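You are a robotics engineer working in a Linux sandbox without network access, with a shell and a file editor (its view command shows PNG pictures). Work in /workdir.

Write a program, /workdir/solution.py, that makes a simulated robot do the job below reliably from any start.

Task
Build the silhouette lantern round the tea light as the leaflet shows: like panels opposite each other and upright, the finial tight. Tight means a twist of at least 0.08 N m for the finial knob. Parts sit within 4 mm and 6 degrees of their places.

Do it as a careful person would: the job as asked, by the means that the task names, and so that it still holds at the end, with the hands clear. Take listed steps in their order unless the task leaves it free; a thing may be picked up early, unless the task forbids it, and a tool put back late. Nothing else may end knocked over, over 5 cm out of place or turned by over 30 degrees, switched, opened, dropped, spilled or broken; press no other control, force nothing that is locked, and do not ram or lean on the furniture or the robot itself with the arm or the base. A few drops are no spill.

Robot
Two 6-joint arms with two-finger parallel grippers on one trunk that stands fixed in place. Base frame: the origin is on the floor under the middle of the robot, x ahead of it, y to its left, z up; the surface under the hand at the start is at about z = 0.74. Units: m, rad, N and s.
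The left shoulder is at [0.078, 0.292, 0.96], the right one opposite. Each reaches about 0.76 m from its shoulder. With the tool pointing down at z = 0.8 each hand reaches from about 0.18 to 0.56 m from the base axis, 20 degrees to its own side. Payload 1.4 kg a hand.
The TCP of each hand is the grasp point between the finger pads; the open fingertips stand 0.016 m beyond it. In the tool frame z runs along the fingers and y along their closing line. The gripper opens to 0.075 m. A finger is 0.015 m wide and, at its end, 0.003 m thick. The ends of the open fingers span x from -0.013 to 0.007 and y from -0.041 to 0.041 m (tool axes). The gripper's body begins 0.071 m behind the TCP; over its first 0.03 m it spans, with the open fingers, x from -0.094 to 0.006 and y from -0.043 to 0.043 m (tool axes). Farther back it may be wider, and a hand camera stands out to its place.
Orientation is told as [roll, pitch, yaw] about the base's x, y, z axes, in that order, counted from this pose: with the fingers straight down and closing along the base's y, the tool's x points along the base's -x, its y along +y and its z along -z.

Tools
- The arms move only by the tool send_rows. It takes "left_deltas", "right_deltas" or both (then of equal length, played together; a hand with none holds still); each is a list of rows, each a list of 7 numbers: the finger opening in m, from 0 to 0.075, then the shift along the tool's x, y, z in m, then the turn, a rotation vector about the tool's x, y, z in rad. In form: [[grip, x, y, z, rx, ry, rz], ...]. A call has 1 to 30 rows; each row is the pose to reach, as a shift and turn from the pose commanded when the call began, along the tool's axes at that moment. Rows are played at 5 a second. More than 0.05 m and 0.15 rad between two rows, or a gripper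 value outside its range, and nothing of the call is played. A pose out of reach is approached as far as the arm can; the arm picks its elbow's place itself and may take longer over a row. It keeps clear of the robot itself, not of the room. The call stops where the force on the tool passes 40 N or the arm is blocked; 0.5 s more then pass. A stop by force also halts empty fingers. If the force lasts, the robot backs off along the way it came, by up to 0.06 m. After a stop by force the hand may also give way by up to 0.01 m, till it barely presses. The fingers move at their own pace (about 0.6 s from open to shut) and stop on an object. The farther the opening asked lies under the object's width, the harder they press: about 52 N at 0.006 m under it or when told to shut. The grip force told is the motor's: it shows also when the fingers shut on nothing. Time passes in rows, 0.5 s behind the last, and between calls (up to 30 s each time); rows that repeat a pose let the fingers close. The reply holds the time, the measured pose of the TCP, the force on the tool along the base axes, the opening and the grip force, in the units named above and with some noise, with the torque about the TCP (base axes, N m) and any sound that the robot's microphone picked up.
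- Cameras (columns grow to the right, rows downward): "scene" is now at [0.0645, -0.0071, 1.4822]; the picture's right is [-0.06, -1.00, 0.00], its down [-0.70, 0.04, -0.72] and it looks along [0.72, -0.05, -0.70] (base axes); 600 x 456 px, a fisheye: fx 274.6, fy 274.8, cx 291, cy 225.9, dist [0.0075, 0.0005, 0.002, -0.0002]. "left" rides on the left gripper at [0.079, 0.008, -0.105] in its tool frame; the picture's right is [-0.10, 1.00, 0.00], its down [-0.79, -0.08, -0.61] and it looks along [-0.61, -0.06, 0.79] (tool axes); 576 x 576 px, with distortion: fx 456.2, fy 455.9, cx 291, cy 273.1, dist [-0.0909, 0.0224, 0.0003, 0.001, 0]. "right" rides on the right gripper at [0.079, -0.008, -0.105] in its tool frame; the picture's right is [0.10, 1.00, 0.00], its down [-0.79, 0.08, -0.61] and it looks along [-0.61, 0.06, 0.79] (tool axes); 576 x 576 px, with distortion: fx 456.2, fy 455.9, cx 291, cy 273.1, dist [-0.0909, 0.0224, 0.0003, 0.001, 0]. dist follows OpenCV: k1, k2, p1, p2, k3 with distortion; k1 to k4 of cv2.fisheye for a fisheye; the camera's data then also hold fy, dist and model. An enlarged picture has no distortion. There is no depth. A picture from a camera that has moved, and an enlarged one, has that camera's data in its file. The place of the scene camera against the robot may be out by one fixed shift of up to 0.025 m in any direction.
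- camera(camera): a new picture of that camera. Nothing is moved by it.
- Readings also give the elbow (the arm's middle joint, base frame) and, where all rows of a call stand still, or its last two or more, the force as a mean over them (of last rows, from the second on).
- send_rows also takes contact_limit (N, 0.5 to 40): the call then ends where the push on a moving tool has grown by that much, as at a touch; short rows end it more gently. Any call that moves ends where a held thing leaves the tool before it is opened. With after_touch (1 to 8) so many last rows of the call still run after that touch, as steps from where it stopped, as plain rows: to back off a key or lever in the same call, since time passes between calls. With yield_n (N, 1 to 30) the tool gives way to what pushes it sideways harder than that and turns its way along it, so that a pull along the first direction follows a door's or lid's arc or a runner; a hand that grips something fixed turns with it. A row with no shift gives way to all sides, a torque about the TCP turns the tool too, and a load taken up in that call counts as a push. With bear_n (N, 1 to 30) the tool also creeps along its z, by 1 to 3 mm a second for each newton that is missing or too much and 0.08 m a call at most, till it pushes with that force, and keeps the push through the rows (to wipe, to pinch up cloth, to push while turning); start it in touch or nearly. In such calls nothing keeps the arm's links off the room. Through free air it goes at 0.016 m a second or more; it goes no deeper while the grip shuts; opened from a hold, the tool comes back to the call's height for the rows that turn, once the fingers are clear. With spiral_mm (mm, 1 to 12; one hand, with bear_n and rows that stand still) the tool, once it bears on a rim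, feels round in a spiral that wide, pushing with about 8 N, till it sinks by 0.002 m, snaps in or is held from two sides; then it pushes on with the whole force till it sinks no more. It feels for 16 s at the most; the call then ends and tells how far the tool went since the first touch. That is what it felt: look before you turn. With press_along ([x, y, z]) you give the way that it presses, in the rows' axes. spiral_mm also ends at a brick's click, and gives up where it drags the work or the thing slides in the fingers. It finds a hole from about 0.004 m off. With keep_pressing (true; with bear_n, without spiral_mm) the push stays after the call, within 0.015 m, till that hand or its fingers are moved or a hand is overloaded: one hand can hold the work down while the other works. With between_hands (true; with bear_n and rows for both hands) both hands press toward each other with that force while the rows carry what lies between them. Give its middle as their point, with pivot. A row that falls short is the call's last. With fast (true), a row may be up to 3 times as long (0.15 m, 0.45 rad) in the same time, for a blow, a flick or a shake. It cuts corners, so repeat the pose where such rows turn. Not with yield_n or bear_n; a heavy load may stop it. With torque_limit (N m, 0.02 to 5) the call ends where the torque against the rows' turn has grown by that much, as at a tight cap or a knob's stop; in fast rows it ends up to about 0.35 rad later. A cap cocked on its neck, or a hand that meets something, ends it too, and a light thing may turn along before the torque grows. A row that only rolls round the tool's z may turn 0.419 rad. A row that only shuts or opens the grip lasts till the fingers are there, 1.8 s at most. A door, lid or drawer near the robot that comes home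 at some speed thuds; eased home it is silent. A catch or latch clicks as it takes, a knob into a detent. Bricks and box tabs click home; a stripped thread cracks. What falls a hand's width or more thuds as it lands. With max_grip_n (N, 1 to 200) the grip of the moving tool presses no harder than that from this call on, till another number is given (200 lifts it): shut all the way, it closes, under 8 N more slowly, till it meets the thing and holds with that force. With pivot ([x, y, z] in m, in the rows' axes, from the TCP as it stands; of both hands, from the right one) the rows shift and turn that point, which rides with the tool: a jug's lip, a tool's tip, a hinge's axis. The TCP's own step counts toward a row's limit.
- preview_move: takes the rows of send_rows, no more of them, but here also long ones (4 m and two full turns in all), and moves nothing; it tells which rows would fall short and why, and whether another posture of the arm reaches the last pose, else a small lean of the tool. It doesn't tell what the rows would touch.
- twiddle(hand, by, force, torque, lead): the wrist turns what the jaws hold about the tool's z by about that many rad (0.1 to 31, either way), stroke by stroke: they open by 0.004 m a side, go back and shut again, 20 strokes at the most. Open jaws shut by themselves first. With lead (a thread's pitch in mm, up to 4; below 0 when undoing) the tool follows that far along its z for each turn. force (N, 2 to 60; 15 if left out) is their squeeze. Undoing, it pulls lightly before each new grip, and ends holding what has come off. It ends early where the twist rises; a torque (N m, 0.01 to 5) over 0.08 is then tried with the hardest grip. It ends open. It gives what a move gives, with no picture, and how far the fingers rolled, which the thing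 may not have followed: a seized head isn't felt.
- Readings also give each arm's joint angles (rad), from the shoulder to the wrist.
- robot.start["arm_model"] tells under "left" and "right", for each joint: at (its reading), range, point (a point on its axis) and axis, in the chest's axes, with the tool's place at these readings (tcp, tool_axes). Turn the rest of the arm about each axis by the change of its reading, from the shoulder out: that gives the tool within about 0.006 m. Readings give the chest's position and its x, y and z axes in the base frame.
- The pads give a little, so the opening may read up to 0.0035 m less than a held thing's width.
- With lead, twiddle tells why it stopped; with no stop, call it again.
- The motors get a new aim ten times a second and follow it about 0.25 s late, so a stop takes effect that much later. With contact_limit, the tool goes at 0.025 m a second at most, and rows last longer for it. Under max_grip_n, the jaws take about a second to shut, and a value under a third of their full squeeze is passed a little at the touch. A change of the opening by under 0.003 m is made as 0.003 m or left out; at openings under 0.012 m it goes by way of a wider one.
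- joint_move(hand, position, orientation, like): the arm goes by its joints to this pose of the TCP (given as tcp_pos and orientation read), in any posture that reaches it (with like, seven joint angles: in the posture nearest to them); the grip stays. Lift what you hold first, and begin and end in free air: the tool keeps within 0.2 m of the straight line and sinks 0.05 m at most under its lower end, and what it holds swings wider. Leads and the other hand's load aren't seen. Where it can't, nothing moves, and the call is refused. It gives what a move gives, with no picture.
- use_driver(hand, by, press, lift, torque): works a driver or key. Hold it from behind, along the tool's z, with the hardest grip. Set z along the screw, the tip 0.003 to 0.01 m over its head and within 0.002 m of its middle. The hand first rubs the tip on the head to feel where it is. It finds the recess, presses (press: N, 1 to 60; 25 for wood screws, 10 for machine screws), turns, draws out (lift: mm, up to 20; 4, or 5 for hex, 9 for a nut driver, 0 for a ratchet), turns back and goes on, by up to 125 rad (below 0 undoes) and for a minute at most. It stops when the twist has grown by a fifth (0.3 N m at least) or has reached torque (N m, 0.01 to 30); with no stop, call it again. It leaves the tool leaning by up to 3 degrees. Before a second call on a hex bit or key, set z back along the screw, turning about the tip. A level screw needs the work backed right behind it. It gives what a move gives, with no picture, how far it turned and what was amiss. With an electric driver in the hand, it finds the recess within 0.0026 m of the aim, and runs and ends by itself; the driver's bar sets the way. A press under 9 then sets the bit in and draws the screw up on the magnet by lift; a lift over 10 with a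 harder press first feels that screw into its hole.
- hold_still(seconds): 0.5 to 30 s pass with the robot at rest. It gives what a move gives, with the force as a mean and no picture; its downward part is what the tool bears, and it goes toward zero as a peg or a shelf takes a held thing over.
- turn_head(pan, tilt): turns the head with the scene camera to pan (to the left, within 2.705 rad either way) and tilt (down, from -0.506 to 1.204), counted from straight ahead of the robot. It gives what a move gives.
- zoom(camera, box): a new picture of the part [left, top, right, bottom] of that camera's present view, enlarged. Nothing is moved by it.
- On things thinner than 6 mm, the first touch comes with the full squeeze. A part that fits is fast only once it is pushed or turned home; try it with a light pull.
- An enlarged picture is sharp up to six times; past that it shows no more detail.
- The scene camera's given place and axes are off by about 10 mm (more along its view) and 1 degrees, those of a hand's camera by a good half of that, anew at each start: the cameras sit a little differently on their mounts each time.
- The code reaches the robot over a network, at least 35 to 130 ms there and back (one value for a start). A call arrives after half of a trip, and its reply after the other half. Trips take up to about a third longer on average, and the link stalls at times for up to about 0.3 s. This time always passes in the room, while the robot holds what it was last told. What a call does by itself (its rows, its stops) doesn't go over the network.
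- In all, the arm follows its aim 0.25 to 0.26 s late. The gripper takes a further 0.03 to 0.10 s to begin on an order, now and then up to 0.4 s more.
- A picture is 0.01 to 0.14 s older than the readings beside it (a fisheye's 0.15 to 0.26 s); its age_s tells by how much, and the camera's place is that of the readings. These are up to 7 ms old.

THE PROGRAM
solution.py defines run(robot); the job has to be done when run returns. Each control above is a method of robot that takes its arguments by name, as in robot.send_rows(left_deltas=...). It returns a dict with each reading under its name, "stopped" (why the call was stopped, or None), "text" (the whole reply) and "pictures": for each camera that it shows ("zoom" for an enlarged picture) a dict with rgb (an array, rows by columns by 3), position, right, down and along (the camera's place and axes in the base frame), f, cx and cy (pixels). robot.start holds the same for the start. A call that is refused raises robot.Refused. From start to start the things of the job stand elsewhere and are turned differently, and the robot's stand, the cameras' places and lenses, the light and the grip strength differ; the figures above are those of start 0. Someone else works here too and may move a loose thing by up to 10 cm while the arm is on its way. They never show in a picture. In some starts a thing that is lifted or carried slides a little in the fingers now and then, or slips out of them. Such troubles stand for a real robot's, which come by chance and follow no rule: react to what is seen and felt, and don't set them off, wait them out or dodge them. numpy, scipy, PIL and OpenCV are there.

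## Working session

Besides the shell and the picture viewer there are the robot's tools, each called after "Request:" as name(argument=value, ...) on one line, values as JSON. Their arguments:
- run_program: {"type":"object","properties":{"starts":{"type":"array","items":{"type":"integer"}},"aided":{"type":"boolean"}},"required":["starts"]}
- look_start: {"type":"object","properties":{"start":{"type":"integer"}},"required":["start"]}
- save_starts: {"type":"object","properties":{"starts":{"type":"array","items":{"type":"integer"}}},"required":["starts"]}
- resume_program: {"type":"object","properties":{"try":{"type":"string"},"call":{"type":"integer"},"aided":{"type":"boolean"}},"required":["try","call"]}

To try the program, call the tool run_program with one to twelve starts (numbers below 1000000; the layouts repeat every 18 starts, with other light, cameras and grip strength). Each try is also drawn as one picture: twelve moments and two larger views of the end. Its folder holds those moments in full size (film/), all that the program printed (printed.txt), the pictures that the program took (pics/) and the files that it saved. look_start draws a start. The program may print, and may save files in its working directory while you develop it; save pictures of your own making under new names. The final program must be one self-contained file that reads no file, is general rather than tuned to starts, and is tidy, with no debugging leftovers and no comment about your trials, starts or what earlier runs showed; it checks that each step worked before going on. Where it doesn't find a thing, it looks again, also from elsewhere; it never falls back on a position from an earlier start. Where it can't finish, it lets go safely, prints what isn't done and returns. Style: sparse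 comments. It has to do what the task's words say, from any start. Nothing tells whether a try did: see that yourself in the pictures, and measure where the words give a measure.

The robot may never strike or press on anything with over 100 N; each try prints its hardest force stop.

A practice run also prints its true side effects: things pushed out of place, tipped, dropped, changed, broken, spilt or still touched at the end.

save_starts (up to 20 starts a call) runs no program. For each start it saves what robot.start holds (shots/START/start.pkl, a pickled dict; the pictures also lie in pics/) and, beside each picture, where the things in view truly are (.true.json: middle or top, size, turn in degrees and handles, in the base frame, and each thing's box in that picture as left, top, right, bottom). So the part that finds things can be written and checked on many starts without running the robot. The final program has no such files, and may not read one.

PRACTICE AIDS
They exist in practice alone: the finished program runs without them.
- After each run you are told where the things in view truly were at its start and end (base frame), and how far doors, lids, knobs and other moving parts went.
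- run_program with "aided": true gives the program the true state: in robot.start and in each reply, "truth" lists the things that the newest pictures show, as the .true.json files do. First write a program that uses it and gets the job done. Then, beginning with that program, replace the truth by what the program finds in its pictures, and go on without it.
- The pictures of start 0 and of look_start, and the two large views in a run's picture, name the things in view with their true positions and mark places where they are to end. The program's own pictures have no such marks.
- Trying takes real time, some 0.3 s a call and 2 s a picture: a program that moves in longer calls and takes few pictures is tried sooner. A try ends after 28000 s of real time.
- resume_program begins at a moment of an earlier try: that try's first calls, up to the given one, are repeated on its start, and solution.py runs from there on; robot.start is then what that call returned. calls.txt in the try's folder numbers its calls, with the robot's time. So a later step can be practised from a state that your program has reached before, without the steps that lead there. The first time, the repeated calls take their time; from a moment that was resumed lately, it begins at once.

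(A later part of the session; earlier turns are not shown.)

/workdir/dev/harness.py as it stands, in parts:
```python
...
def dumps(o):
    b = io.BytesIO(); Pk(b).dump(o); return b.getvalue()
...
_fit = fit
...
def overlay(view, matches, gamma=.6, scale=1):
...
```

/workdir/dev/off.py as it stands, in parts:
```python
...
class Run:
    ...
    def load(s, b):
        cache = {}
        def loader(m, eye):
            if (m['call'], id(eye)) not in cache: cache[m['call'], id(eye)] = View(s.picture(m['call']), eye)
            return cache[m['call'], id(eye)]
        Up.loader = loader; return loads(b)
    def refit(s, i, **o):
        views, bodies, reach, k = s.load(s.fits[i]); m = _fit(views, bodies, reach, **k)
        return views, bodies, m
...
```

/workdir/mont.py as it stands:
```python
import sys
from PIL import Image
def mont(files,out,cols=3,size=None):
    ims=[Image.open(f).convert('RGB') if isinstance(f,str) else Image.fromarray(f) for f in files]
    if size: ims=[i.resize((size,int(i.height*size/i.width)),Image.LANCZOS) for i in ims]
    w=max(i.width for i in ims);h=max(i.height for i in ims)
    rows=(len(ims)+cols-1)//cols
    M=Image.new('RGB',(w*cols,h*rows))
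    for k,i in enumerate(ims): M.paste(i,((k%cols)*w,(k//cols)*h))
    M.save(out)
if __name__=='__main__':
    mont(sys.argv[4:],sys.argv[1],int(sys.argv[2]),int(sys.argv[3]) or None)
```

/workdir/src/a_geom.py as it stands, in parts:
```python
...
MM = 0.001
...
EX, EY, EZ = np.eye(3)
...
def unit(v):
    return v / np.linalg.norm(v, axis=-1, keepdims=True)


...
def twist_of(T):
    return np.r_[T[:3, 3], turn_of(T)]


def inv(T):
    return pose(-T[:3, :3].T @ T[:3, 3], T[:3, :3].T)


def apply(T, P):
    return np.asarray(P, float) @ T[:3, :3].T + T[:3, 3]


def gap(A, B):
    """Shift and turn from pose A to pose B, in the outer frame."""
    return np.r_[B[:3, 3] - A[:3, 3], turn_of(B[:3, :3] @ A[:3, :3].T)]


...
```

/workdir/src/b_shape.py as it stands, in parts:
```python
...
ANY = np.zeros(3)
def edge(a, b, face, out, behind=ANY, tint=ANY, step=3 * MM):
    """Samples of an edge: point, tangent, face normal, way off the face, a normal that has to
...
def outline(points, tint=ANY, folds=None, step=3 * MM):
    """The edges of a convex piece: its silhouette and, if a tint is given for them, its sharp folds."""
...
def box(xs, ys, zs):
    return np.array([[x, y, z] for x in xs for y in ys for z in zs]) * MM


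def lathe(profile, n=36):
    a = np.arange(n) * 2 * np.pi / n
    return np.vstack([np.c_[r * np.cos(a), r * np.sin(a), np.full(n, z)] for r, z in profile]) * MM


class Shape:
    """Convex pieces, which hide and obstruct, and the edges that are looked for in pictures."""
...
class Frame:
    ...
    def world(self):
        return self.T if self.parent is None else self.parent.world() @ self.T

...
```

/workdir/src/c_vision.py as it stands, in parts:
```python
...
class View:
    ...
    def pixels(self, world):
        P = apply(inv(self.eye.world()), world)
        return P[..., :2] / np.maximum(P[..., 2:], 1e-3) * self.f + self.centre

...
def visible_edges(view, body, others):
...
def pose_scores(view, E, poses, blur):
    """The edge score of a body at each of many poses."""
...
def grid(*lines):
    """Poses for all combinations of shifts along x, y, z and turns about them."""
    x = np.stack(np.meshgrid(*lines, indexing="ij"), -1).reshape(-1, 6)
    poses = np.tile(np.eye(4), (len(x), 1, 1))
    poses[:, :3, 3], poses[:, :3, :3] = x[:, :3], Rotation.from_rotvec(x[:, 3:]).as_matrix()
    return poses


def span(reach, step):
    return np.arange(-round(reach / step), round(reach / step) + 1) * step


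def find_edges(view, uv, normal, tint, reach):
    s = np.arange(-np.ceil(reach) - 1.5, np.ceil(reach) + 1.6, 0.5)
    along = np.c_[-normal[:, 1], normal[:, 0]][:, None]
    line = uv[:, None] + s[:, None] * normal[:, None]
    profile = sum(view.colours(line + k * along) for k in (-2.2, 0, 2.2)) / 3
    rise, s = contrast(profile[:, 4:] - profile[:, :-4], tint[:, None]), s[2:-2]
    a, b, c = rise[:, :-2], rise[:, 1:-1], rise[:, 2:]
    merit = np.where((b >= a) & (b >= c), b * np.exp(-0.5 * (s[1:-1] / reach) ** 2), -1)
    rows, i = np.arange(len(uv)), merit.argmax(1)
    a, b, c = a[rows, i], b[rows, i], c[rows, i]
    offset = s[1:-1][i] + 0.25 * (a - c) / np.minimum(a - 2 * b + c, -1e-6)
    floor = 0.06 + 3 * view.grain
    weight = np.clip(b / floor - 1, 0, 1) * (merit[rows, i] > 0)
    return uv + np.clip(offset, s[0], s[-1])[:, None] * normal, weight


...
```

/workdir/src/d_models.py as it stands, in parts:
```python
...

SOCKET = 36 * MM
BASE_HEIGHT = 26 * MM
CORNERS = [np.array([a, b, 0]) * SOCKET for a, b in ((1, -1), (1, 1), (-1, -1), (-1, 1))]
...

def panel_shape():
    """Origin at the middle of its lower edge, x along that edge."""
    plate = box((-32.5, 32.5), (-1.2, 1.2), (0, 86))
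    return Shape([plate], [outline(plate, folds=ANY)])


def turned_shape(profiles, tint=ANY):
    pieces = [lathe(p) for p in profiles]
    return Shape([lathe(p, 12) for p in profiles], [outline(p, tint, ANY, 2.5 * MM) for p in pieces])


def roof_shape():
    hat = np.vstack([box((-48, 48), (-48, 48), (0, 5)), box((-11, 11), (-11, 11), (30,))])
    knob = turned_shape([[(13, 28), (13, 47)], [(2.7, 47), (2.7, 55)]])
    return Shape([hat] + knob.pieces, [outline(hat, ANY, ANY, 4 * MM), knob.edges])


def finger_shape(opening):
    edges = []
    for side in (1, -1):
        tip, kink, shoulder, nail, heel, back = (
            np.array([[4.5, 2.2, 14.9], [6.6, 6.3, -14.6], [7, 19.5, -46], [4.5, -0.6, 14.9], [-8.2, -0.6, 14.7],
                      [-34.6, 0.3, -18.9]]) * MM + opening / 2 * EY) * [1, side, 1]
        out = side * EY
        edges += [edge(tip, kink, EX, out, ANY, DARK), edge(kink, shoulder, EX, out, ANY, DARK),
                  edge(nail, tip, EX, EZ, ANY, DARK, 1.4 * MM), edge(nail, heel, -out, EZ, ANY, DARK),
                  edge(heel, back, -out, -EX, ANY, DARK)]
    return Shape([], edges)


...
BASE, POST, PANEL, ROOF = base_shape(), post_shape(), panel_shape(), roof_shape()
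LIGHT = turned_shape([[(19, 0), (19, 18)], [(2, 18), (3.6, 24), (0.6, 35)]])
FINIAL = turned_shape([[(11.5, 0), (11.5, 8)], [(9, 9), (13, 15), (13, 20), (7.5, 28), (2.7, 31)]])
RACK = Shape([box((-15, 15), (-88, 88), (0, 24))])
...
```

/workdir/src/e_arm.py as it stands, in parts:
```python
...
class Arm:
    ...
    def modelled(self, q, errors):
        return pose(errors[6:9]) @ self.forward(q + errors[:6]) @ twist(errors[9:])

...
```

View /tmp/a.png

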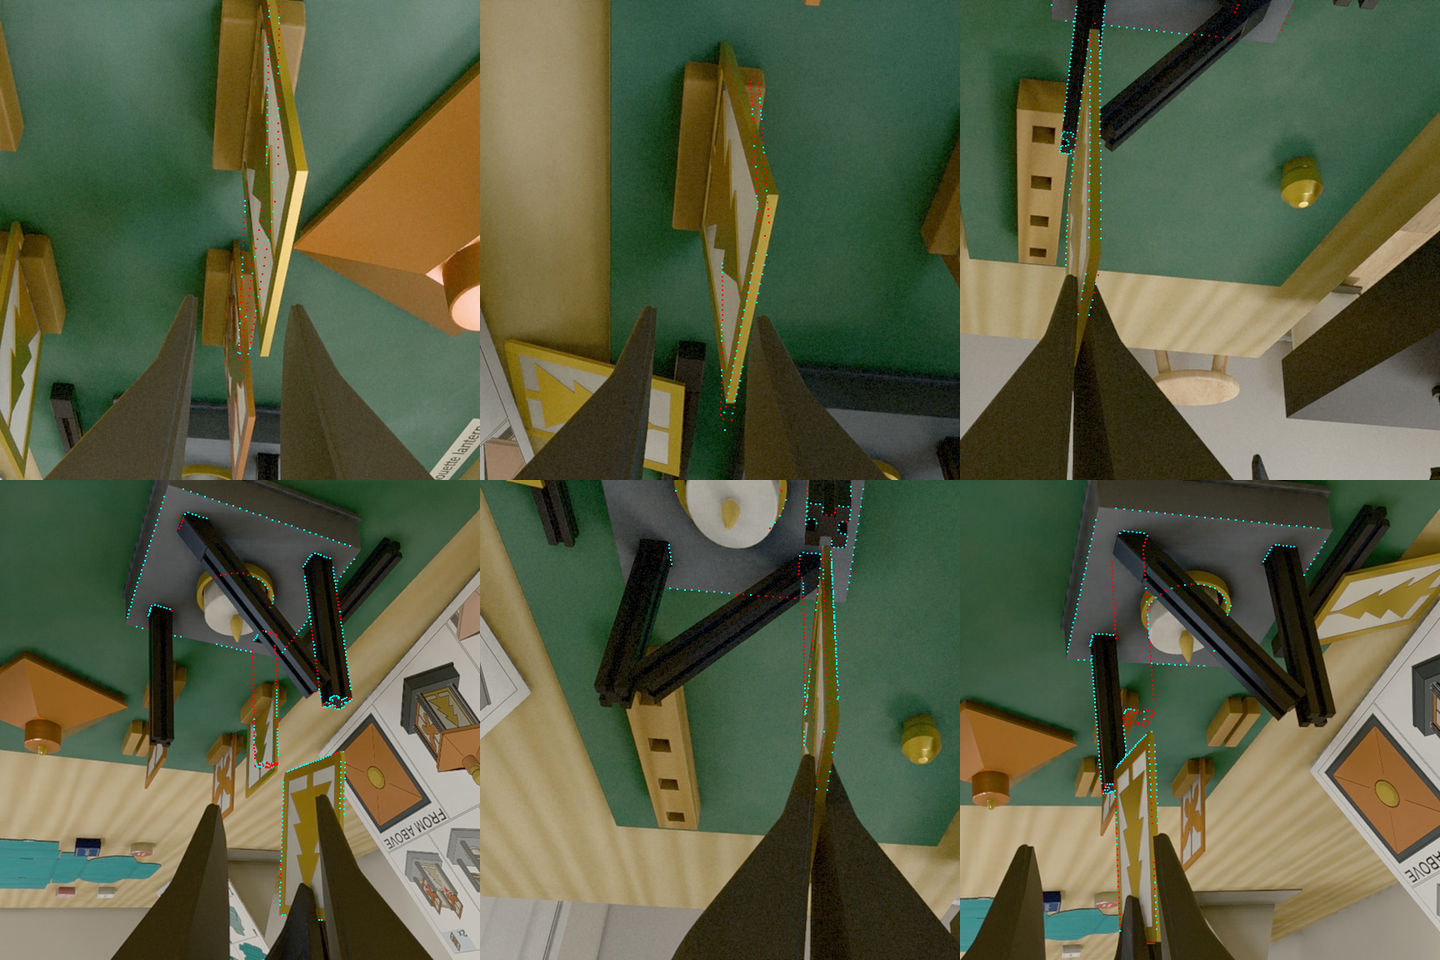

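```bash
cd /workdir; cat > /tmp/v1.py <<'E'
exec(open('/workdir/dev/off.py').read())
r=Run('010_start0')
ims=[]
for i in (49,51,53):
    views,bodies,m=r.refit(i); p=[b for b in bodies if b.shape is PANEL and b.parent][0]; v=views[1]
    s=np.sign(apply(inv(p.world()),v.eye.world()[:3,3])[1])
    X,Z=np.meshgrid(np.arange(-40,40,1/6),np.arange(95,-5,-1/6))
    uv=v.pixels(apply(p.world(),np.stack([X,0*X+s*1.2,Z],-1)*MM))
    im=np.stack([ndi.map_coordinates(v.rgb[...,k].astype(float),[uv[...,1],uv[...,0]],order=1) for k in range(3)],-1)
    im=Image.fromarray((255*(im/255)**.6).astype(np.uint8)); d=ImageDraw.Draw(im)
    for x in (-32.5,-27.5,27.5,32.5): d.line([((x+40)*6,0),((x+40)*6,600)],fill='cyan')
    for z in (0,5,81,86): d.line([(0,(95-z)*6),(480,(95-z)*6)],fill='cyan')
    ims.append(np.array(im))
mont(ims,'/tmp/a.png',3)
E
python3 /tmp/v1.py; python3 - <<'E'
import json,pickle,numpy as np
t=json.load(open('/workdir/shots/0/pics/000_scene.true.json')) if 0 else None
import glob
f=glob.glob('/workdir/shots/0/pics/*scene.true.json')[0]
print(json.dumps(json.load(open(f)))[:3000])
s=pickle.load(open('/workdir/shots/0/start.pkl','rb')); print(s['arm_model']['left']['range']); print(s.keys())
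E
```

```text
{"time_s": 0.0, "things": [{"name": "battery tea light", "centre": [0.37, 0.319, 0.766], "size": [0.038, 0.038, 0.035], "yaw": 70.0, "tilt": 0, "foot_top_z": [0.749, 0.784], "box": [162, 320, 176, 335]}, {"name": "corner post", "centre": [0.427, 0.297, 0.803], "size": [0.012, 0.012, 0.108], "yaw": -90.0, "tilt": 0, "foot_top_z": [0.749, 0.857], "box": [164, 293, 179, 311]}, {"name": "corner post", "centre": [0.427, 0.252, 0.803], "size": [0.012, 0.012, 0.108], "yaw": -90.0, "tilt": 0, "foot_top_z": [0.749, 0.857], "box": [180, 292, 193, 312]}, {"name": "corner post", "centre": [0.427, 0.207, 0.803], "size": [0.012, 0.012, 0.108], "yaw": -90.0, "tilt": 0, "foot_top_z": [0.749, 0.857], "box": [201, 299, 207, 312]}, {"name": "corner post", "centre": [0.427, 0.162, 0.803], "size": [0.012, 0.012, 0.108], "yaw": -90.0, "tilt": 0, "foot_top_z": [0.749, 0.857], "box": [211, 293, 222, 312]}, {"name": "fir tree panel", "centre": [0.455, -0.12, 0.792], "size": [0.065, 0.002, 0.086], "yaw": -90.0, "tilt": 3, "foot_top_z": [0.749, 0.835], "box": [303, 286, 329, 302]}, {"name": "butterfly panel", "centre": [0.455, -0.22, 0.792], "size": [0.065, 0.002, 0.086], "yaw": -90.0, "tilt": 3, "foot_top_z": [0.749, 0.835], "box": [337, 283, 363, 299]}, {"name": "fir tree panel", "centre": [0.365, -0.22, 0.792], "size": [0.065, 0.002, 0.086], "yaw": -90.0, "tilt": 3, "foot_top_z": [0.749, 0.835], "box": [342, 310, 369, 325]}, {"name": "butterfly panel", "centre": [0.365, -0.12, 0.792], "size": [0.065, 0.002, 0.086], "yaw": -90.0, "tilt": 3, "foot_top_z": [0.749, 0.835], "box": [307, 314, 333, 328]}, {"name": "lantern roof", "centre": [0.279, -0.175, 0.776], "size": [0.096, 0.096, 0.055], "yaw": 60.0, "tilt": 0, "foot_top_z": [0.749, 0.804], "box": [319, 331, 365, 377]}, {"name": "finial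 knob", "centre": [0.251, 0.195, 0.764], "size": [0.026, 0.026, 0.031], "yaw": 125.0, "tilt": 0, "foot_top_z": [0.749, 0.78], "box": [199, 362, 210, 374]}, {"name": "lantern base", "centre": [0.372, 0.03, 0.765], "size": [0.112, 0.112, 0.032], "yaw": -90.0, "tilt": 0, "foot_top_z": [0.749, 0.781], "box": [243, 307, 286, 348]}, {"name": "green job board", "centre": [0.342, 0.03, 0.756], "size": [0.66, 0.3, 0.033], "yaw": -90.0, "tilt": 0, "foot_top_z": [0.74, 0.773], "box": [135, 282, 400, 393]}, {"name": "pendant box", "centre": [0.372, -0.66, 0.749], "size": [0.056, 0.04, 0.018], "yaw": -86.0, "tilt": 0, "foot_top_z": [0.74, 0.758], "box": [462, 294, 483, 312]}, {"name": "wax tin", "centre": [0.462, -0.66, 0.748], "size": [0.038, 0.038, 0.017], "yaw": -90.0, "tilt": 0, "foot_top_z": [0.74, 0.757]}, {"name": "lantern leaflet", "centre": [0.639, 0.001, 0.873], "size": [0.42, 0.193, 0.265], "yaw": -82.0, "tilt": 0, "foot_top_z": [0.74, 1.005], "box": [196, 178, 340, 291]}]}
[[-2.58309, 3.01942], [-1.53589, 2.05949], [0.0, 0.0], [0.03491, 3.05433], [-1.53589, 1.53589], [0.03491, 3.10669], [-2.05949, 2.05949]]
dict_keys(['stopped', 'text', 'time', 'left_tcp_pos', 'left_orientation', 'left_wrist_force', 'left_moment', 'left_gripper_width', 'left_grasp_force', 'left_joint angles', 'left_elbow', 'right_tcp_pos', 'right_orientation', 'right_wrist_force', 'right_moment', 'right_gripper_width', 'right_grasp_force', 'right_joint angles', 'right_elbow', 'chest position', 'chest axes', 'head pan, tilt', 'pictures', 'arm_model'])
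```

View /tmp/a.png

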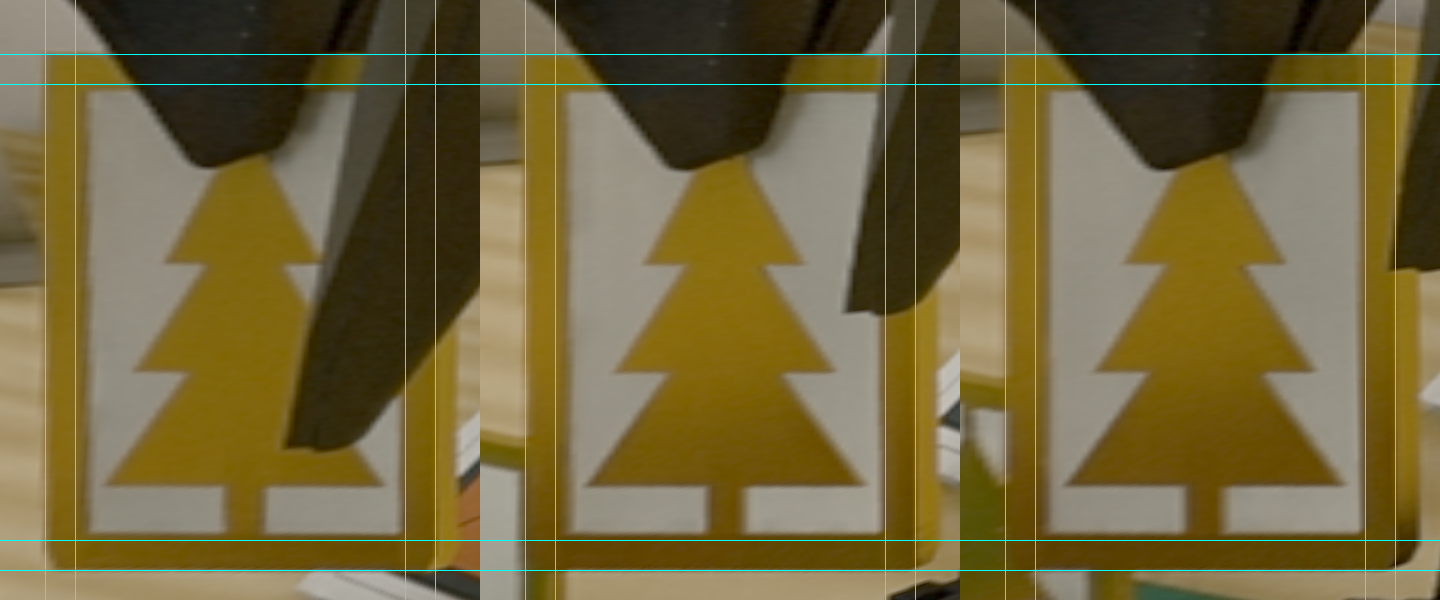

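```bash
cd /workdir; python3 - <<'E'
import re
p='src/d_models.py'; s=open(p).read()
a=s.index('def panel_shape'); b=s.index('def finger_shape')
s=s[:a]+'''def panel_shape():
    """Origin at the middle of its lower edge, x along that edge."""
    plate = box((-32.5, 32.5), (-1.2, 1.2), (0, 86))
    edges = [outline(plate, folds=ANY)]
    for side in (1, -1):
        window = box((-26.5, 26.5), (1.2 * side,), (6, 80))[[0, 1, 3, 2, 0]]
        for a, b in zip(window, window[1:]):
            inward = unit(window[:4].mean(0) - (a + b) / 2)
            edges.append(edge(a, b, side * EY, inward, inward, PAPER))
    return Shape([plate], edges)


def turned_shape(profiles):
    return Shape([lathe(p, 12) for p in profiles], [outline(lathe(p), ANY, ANY, 2.5 * MM) for p in profiles])


def roof_shape():
    skirt = box((-46, 46), (-46, 46), (0, 7))
    hat = np.vstack([box((-48, 48), (-48, 48), (7, 9)), box((-14, 14), (-14, 14), (30,))])
    knob = turned_shape([[(13.9, 30), (13.9, 49)], [(2.9, 49), (2.9, 54), (2, 55)]])
    edges = np.vstack([outline(skirt, step=4 * MM), outline(hat, ANY, ANY, 4 * MM), knob.edges])
    hidden = np.isclose(edges[:, 2, None], np.array([30, 49]) * MM).any(1) & (edges[:, 8] < -0.5)
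    return Shape([skirt, hat] + knob.pieces, [edges[~hidden]])


'''+s[b:]
s=s.replace('''LIGHT = turned_shape([[(19, 0), (19, 18)], [(2, 18), (3.6, 24), (0.6, 35)]])
FINIAL = turned_shape([[(11.5, 0), (11.5, 8)], [(9, 9), (13, 15), (13, 20), (7.5, 28), (2.7, 31)]])''',
'''LIGHT = turned_shape([[(18, 0), (19, 1), (19, 18)], [(1.9, 18), (3.6, 23.5), (0.6, 35)]])
FINIAL = turned_shape([[(11, 0), (11, 8)], [(11, 8.2), (13, 12.3), (13, 21.3), (8.1, 28.3), (2.7, 31)]])''')
s=s.replace('SOCKET = 36 * MM\n','PAPER = unit(np.array([0.2, 0.3, 0.9]))\nSOCKET = 36 * MM\n')
open(p,'w').write(s)
p='src/c_vision.py'; s=open(p).read()
s=s.replace('''def find_edges(''','''def seek(views, body, bodies, poses):
    """The one of these poses in the world at which the body's edges show best, and its score."""
    total, count = np.zeros(len(poses)), 1e-9
    for view in views:
        E = visible_edges(view, body, bodies)
        if len(E) > 8:
            scale = view.f / np.linalg.norm(body.world()[:3, 3] - view.eye.world()[:3, 3])
            total += len(E) * pose_scores(view, E, poses, int(np.clip(0.6 * MM * scale + 0.5, 1, 3)))
            count += len(E)
    return poses[total.argmax()], total.max() / count


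def find_edges(''')
open(p,'w').write(s)
E
cat > /tmp/v1.py <<'E'
exec(open('/workdir/dev/off.py').read())
r=Run('010_start0'); ims=[]
for i in (46,68):
    views,bodies,reach,k=r.load(r.fits[i]); p=k['pairs'][0][1]; T0=p.T
    t=time.time(); p.T,sc=seek(views,p,bodies,T0@grid(span(.008,.002),span(.008,.001),[0],span(.052,.026),[0],[0])); print(sc,twist_of(inv(T0)@p.T)*1000,time.time()-t)
    p.spread=np.array([3,3,.7,20,2,15])*MM
    m=_fit(views,bodies,.002,k['pairs']); print(p.support,twist_of(inv(T0)@p.T)*1000); ims.append(overlay(views[0],m))
r=Run('010_start9')
for i in range(10,13):
    views,bodies,reach,k=r.load(r.fits[i]); p=k['pairs'][0][1]; T0=p.T
    t=time.time(); p.T,sc=seek(views,p,bodies,T0@grid(span(.012,.0012),span(.012,.0012),[0],[0],[0],span(.06,.02) if p.shape is ROOF else [0])); print(sc,twist_of(inv(T0)@p.T)*1000,time.time()-t)
    m=_fit(views,bodies,.002,k['pairs']); print(p.support,twist_of(inv(T0)@p.T)*1000); ims.append(overlay(views[0],m))
mont(ims,'/tmp/a.png',3,480)
E
python3 /tmp/v1.py
```

```text
0.6396547286118502 [  0.   5.   0. -52.   0.   0.] 0.047754764556884766
0.901840490797546 [ -2.59   3.01  -2.11 -83.11   0.59  23.38]
0.5708044464778443 [  4.   3.   0. -52.   0.   0.] 0.040593862533569336
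0.4942528735632184 [  3.11   2.48  -0.02 -55.93   0.41  -1.06]
0.6786310614898723 [-1.2  3.6  0.   0.   0.  20. ] 0.12663817405700684
0.8839779005524862 [-1.54  3.84  0.14  7.21  3.84  9.72]
0.5230663456662323 [3.6 1.2 0.  0.  0.  0. ] 0.027599334716796875
0.8774193548387097 [ 2.93  2.24  0.82  5.57 -3.84 -0.  ]
0.5820890350375892 [2.4 3.6 0.  0.  0.  0. ] 0.034837961196899414
0.6973684210526315 [ 3.03  3.58 -0.37  9.51  5.38 -0.  ]
```

View /tmp/a.png

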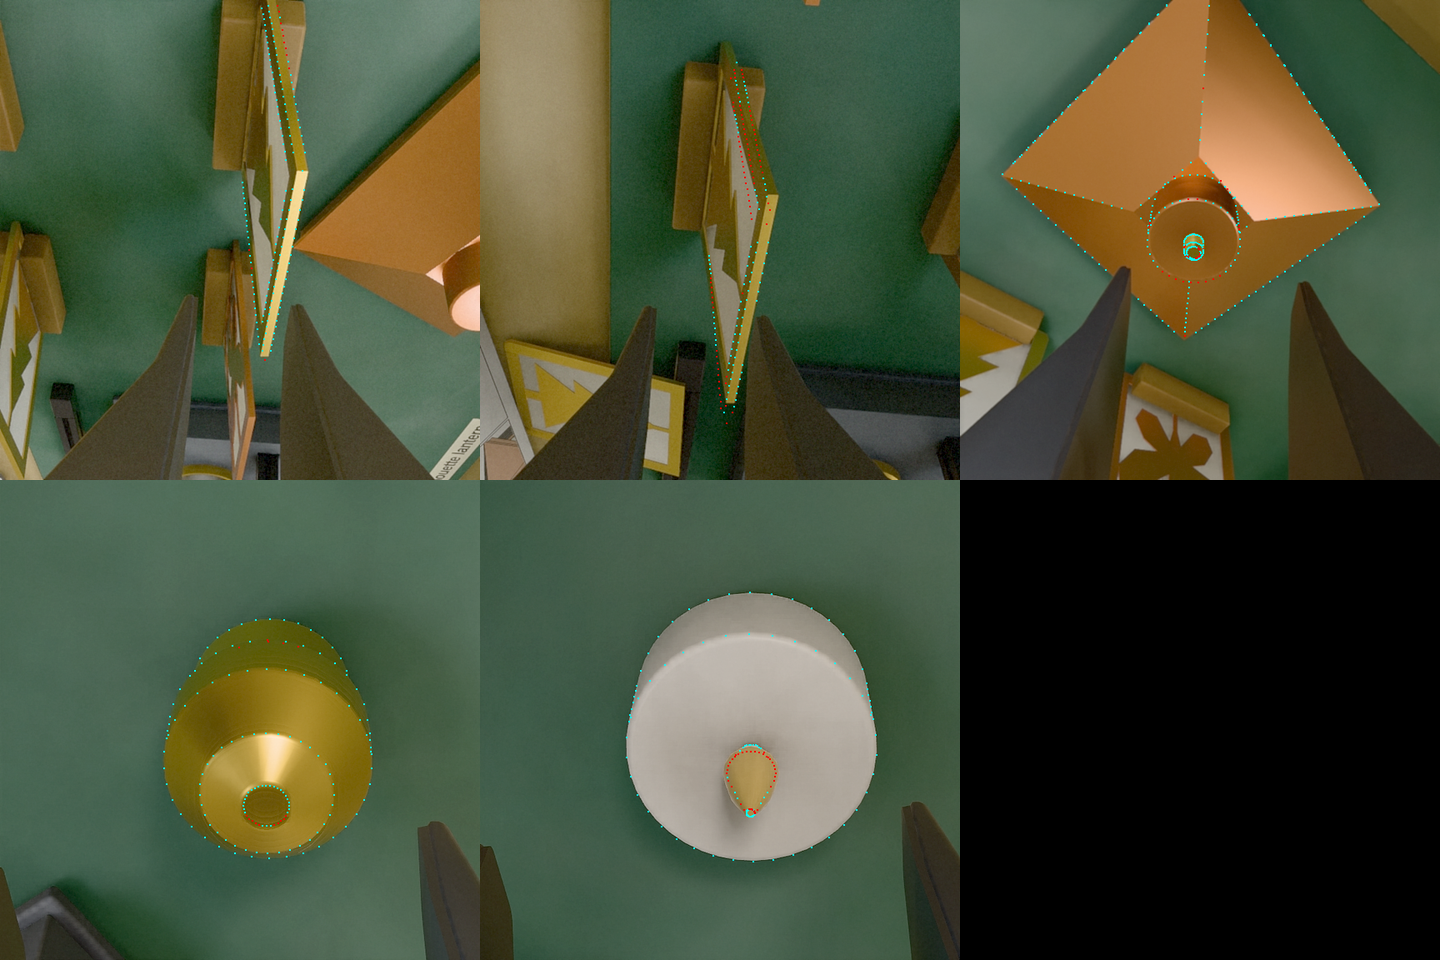

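```bash
cd /workdir; sed -i 's/\[outline(lathe(p), ANY, ANY, 2.5 \* MM) for p in profiles\])/\n                 [outline(lathe(p, 36 if max(p)[0] > 5 else 12), ANY, ANY, 2.5 * MM) for p in profiles])/' src/d_models.py; sed -i 's/for p in profiles\], $/for p in profiles],/' src/d_models.py
cat > /tmp/v1.py <<'E'
exec(open('/workdir/dev/off.py').read())
r=Run('010_start0'); ims=[]
for i in (46,68):
    views,bodies,reach,k=r.load(r.fits[i]); p=k['pairs'][0][1]; T0=p.T
    for it in range(2):
        t=time.time(); p.T,sc=seek(views,p,bodies,T0@grid(span(.012,.002),span(.01,.001),span(.006,.002),span(.1,.025),[0],span(.04,.02))); print(sc,twist_of(inv(T0)@p.T)*1000,time.time()-t)
    p.spread=np.array([3,3,3,20,10,15])*MM
    m=_fit(views,bodies,.002,k['pairs']); print(p.support,twist_of(inv(T0)@p.T)*1000); ims.append(overlay(views[0],m))
mont(ims,'/tmp/a.png',2)
job=r.load(r.states['posts'][1])
for a in job.arms: print(a.errors*1000, twist_of(a.patch)*1000, len(a.sightings)); print(np.array([gap(a.modelled(q,a.errors),T) for q,T in a.sightings])*1000)
E
python3 /tmp/v1.py
```

```text
0.8048464425563512 [  0.   4.  -4. -75.   0.  20.] 2.054429769515991
0.8103533519240483 [  0.   4.  -4. -75.   0.  20.] 1.9196431636810303
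0.8616352201257862 [  3.45   3.99 -12.09 -92.15  16.03  25.13]
0.6985150252278322 [   0.    0.   -6. -100.    0.   20.] 2.2110402584075928
0.7002739788576163 [  -2.   -1.   -2. -100.    0.    0.] 1.9496724605560303
0.9248554913294798 [  -1.3    -1.06   -3.12 -104.15   -2.96   -3.07]
[ -5.83 -17.88   6.8  -15.3  -21.94  88.04  -3.8    7.53  -2.01   0.85   0.23   0.03  -4.46   0.33  -2.36] [ 0.49 -2.78  0.22  8.08 -3.65 -5.66] 2
[[-0.39  0.12 -0.05  1.8   0.16  4.84]
 [ 0.38 -0.1   0.05 -1.37 -1.77 -2.76]]
[-8.23 -0.19 -4.88 21.82 -3.25  1.16  1.69 -3.27 -0.31  0.09  0.31  0.27  2.19  4.68 -0.11] [  0.78   3.52   5.47 -13.12  -9.44  -6.39] 3
[[-0.23 -0.43 -0.19 -1.03  0.27 -3.11]
 [-0.29  1.44  0.09 -0.05 -1.14  4.2 ]
 [ 0.52 -1.01  0.1  -1.17 -0.4  -1.82]]
```

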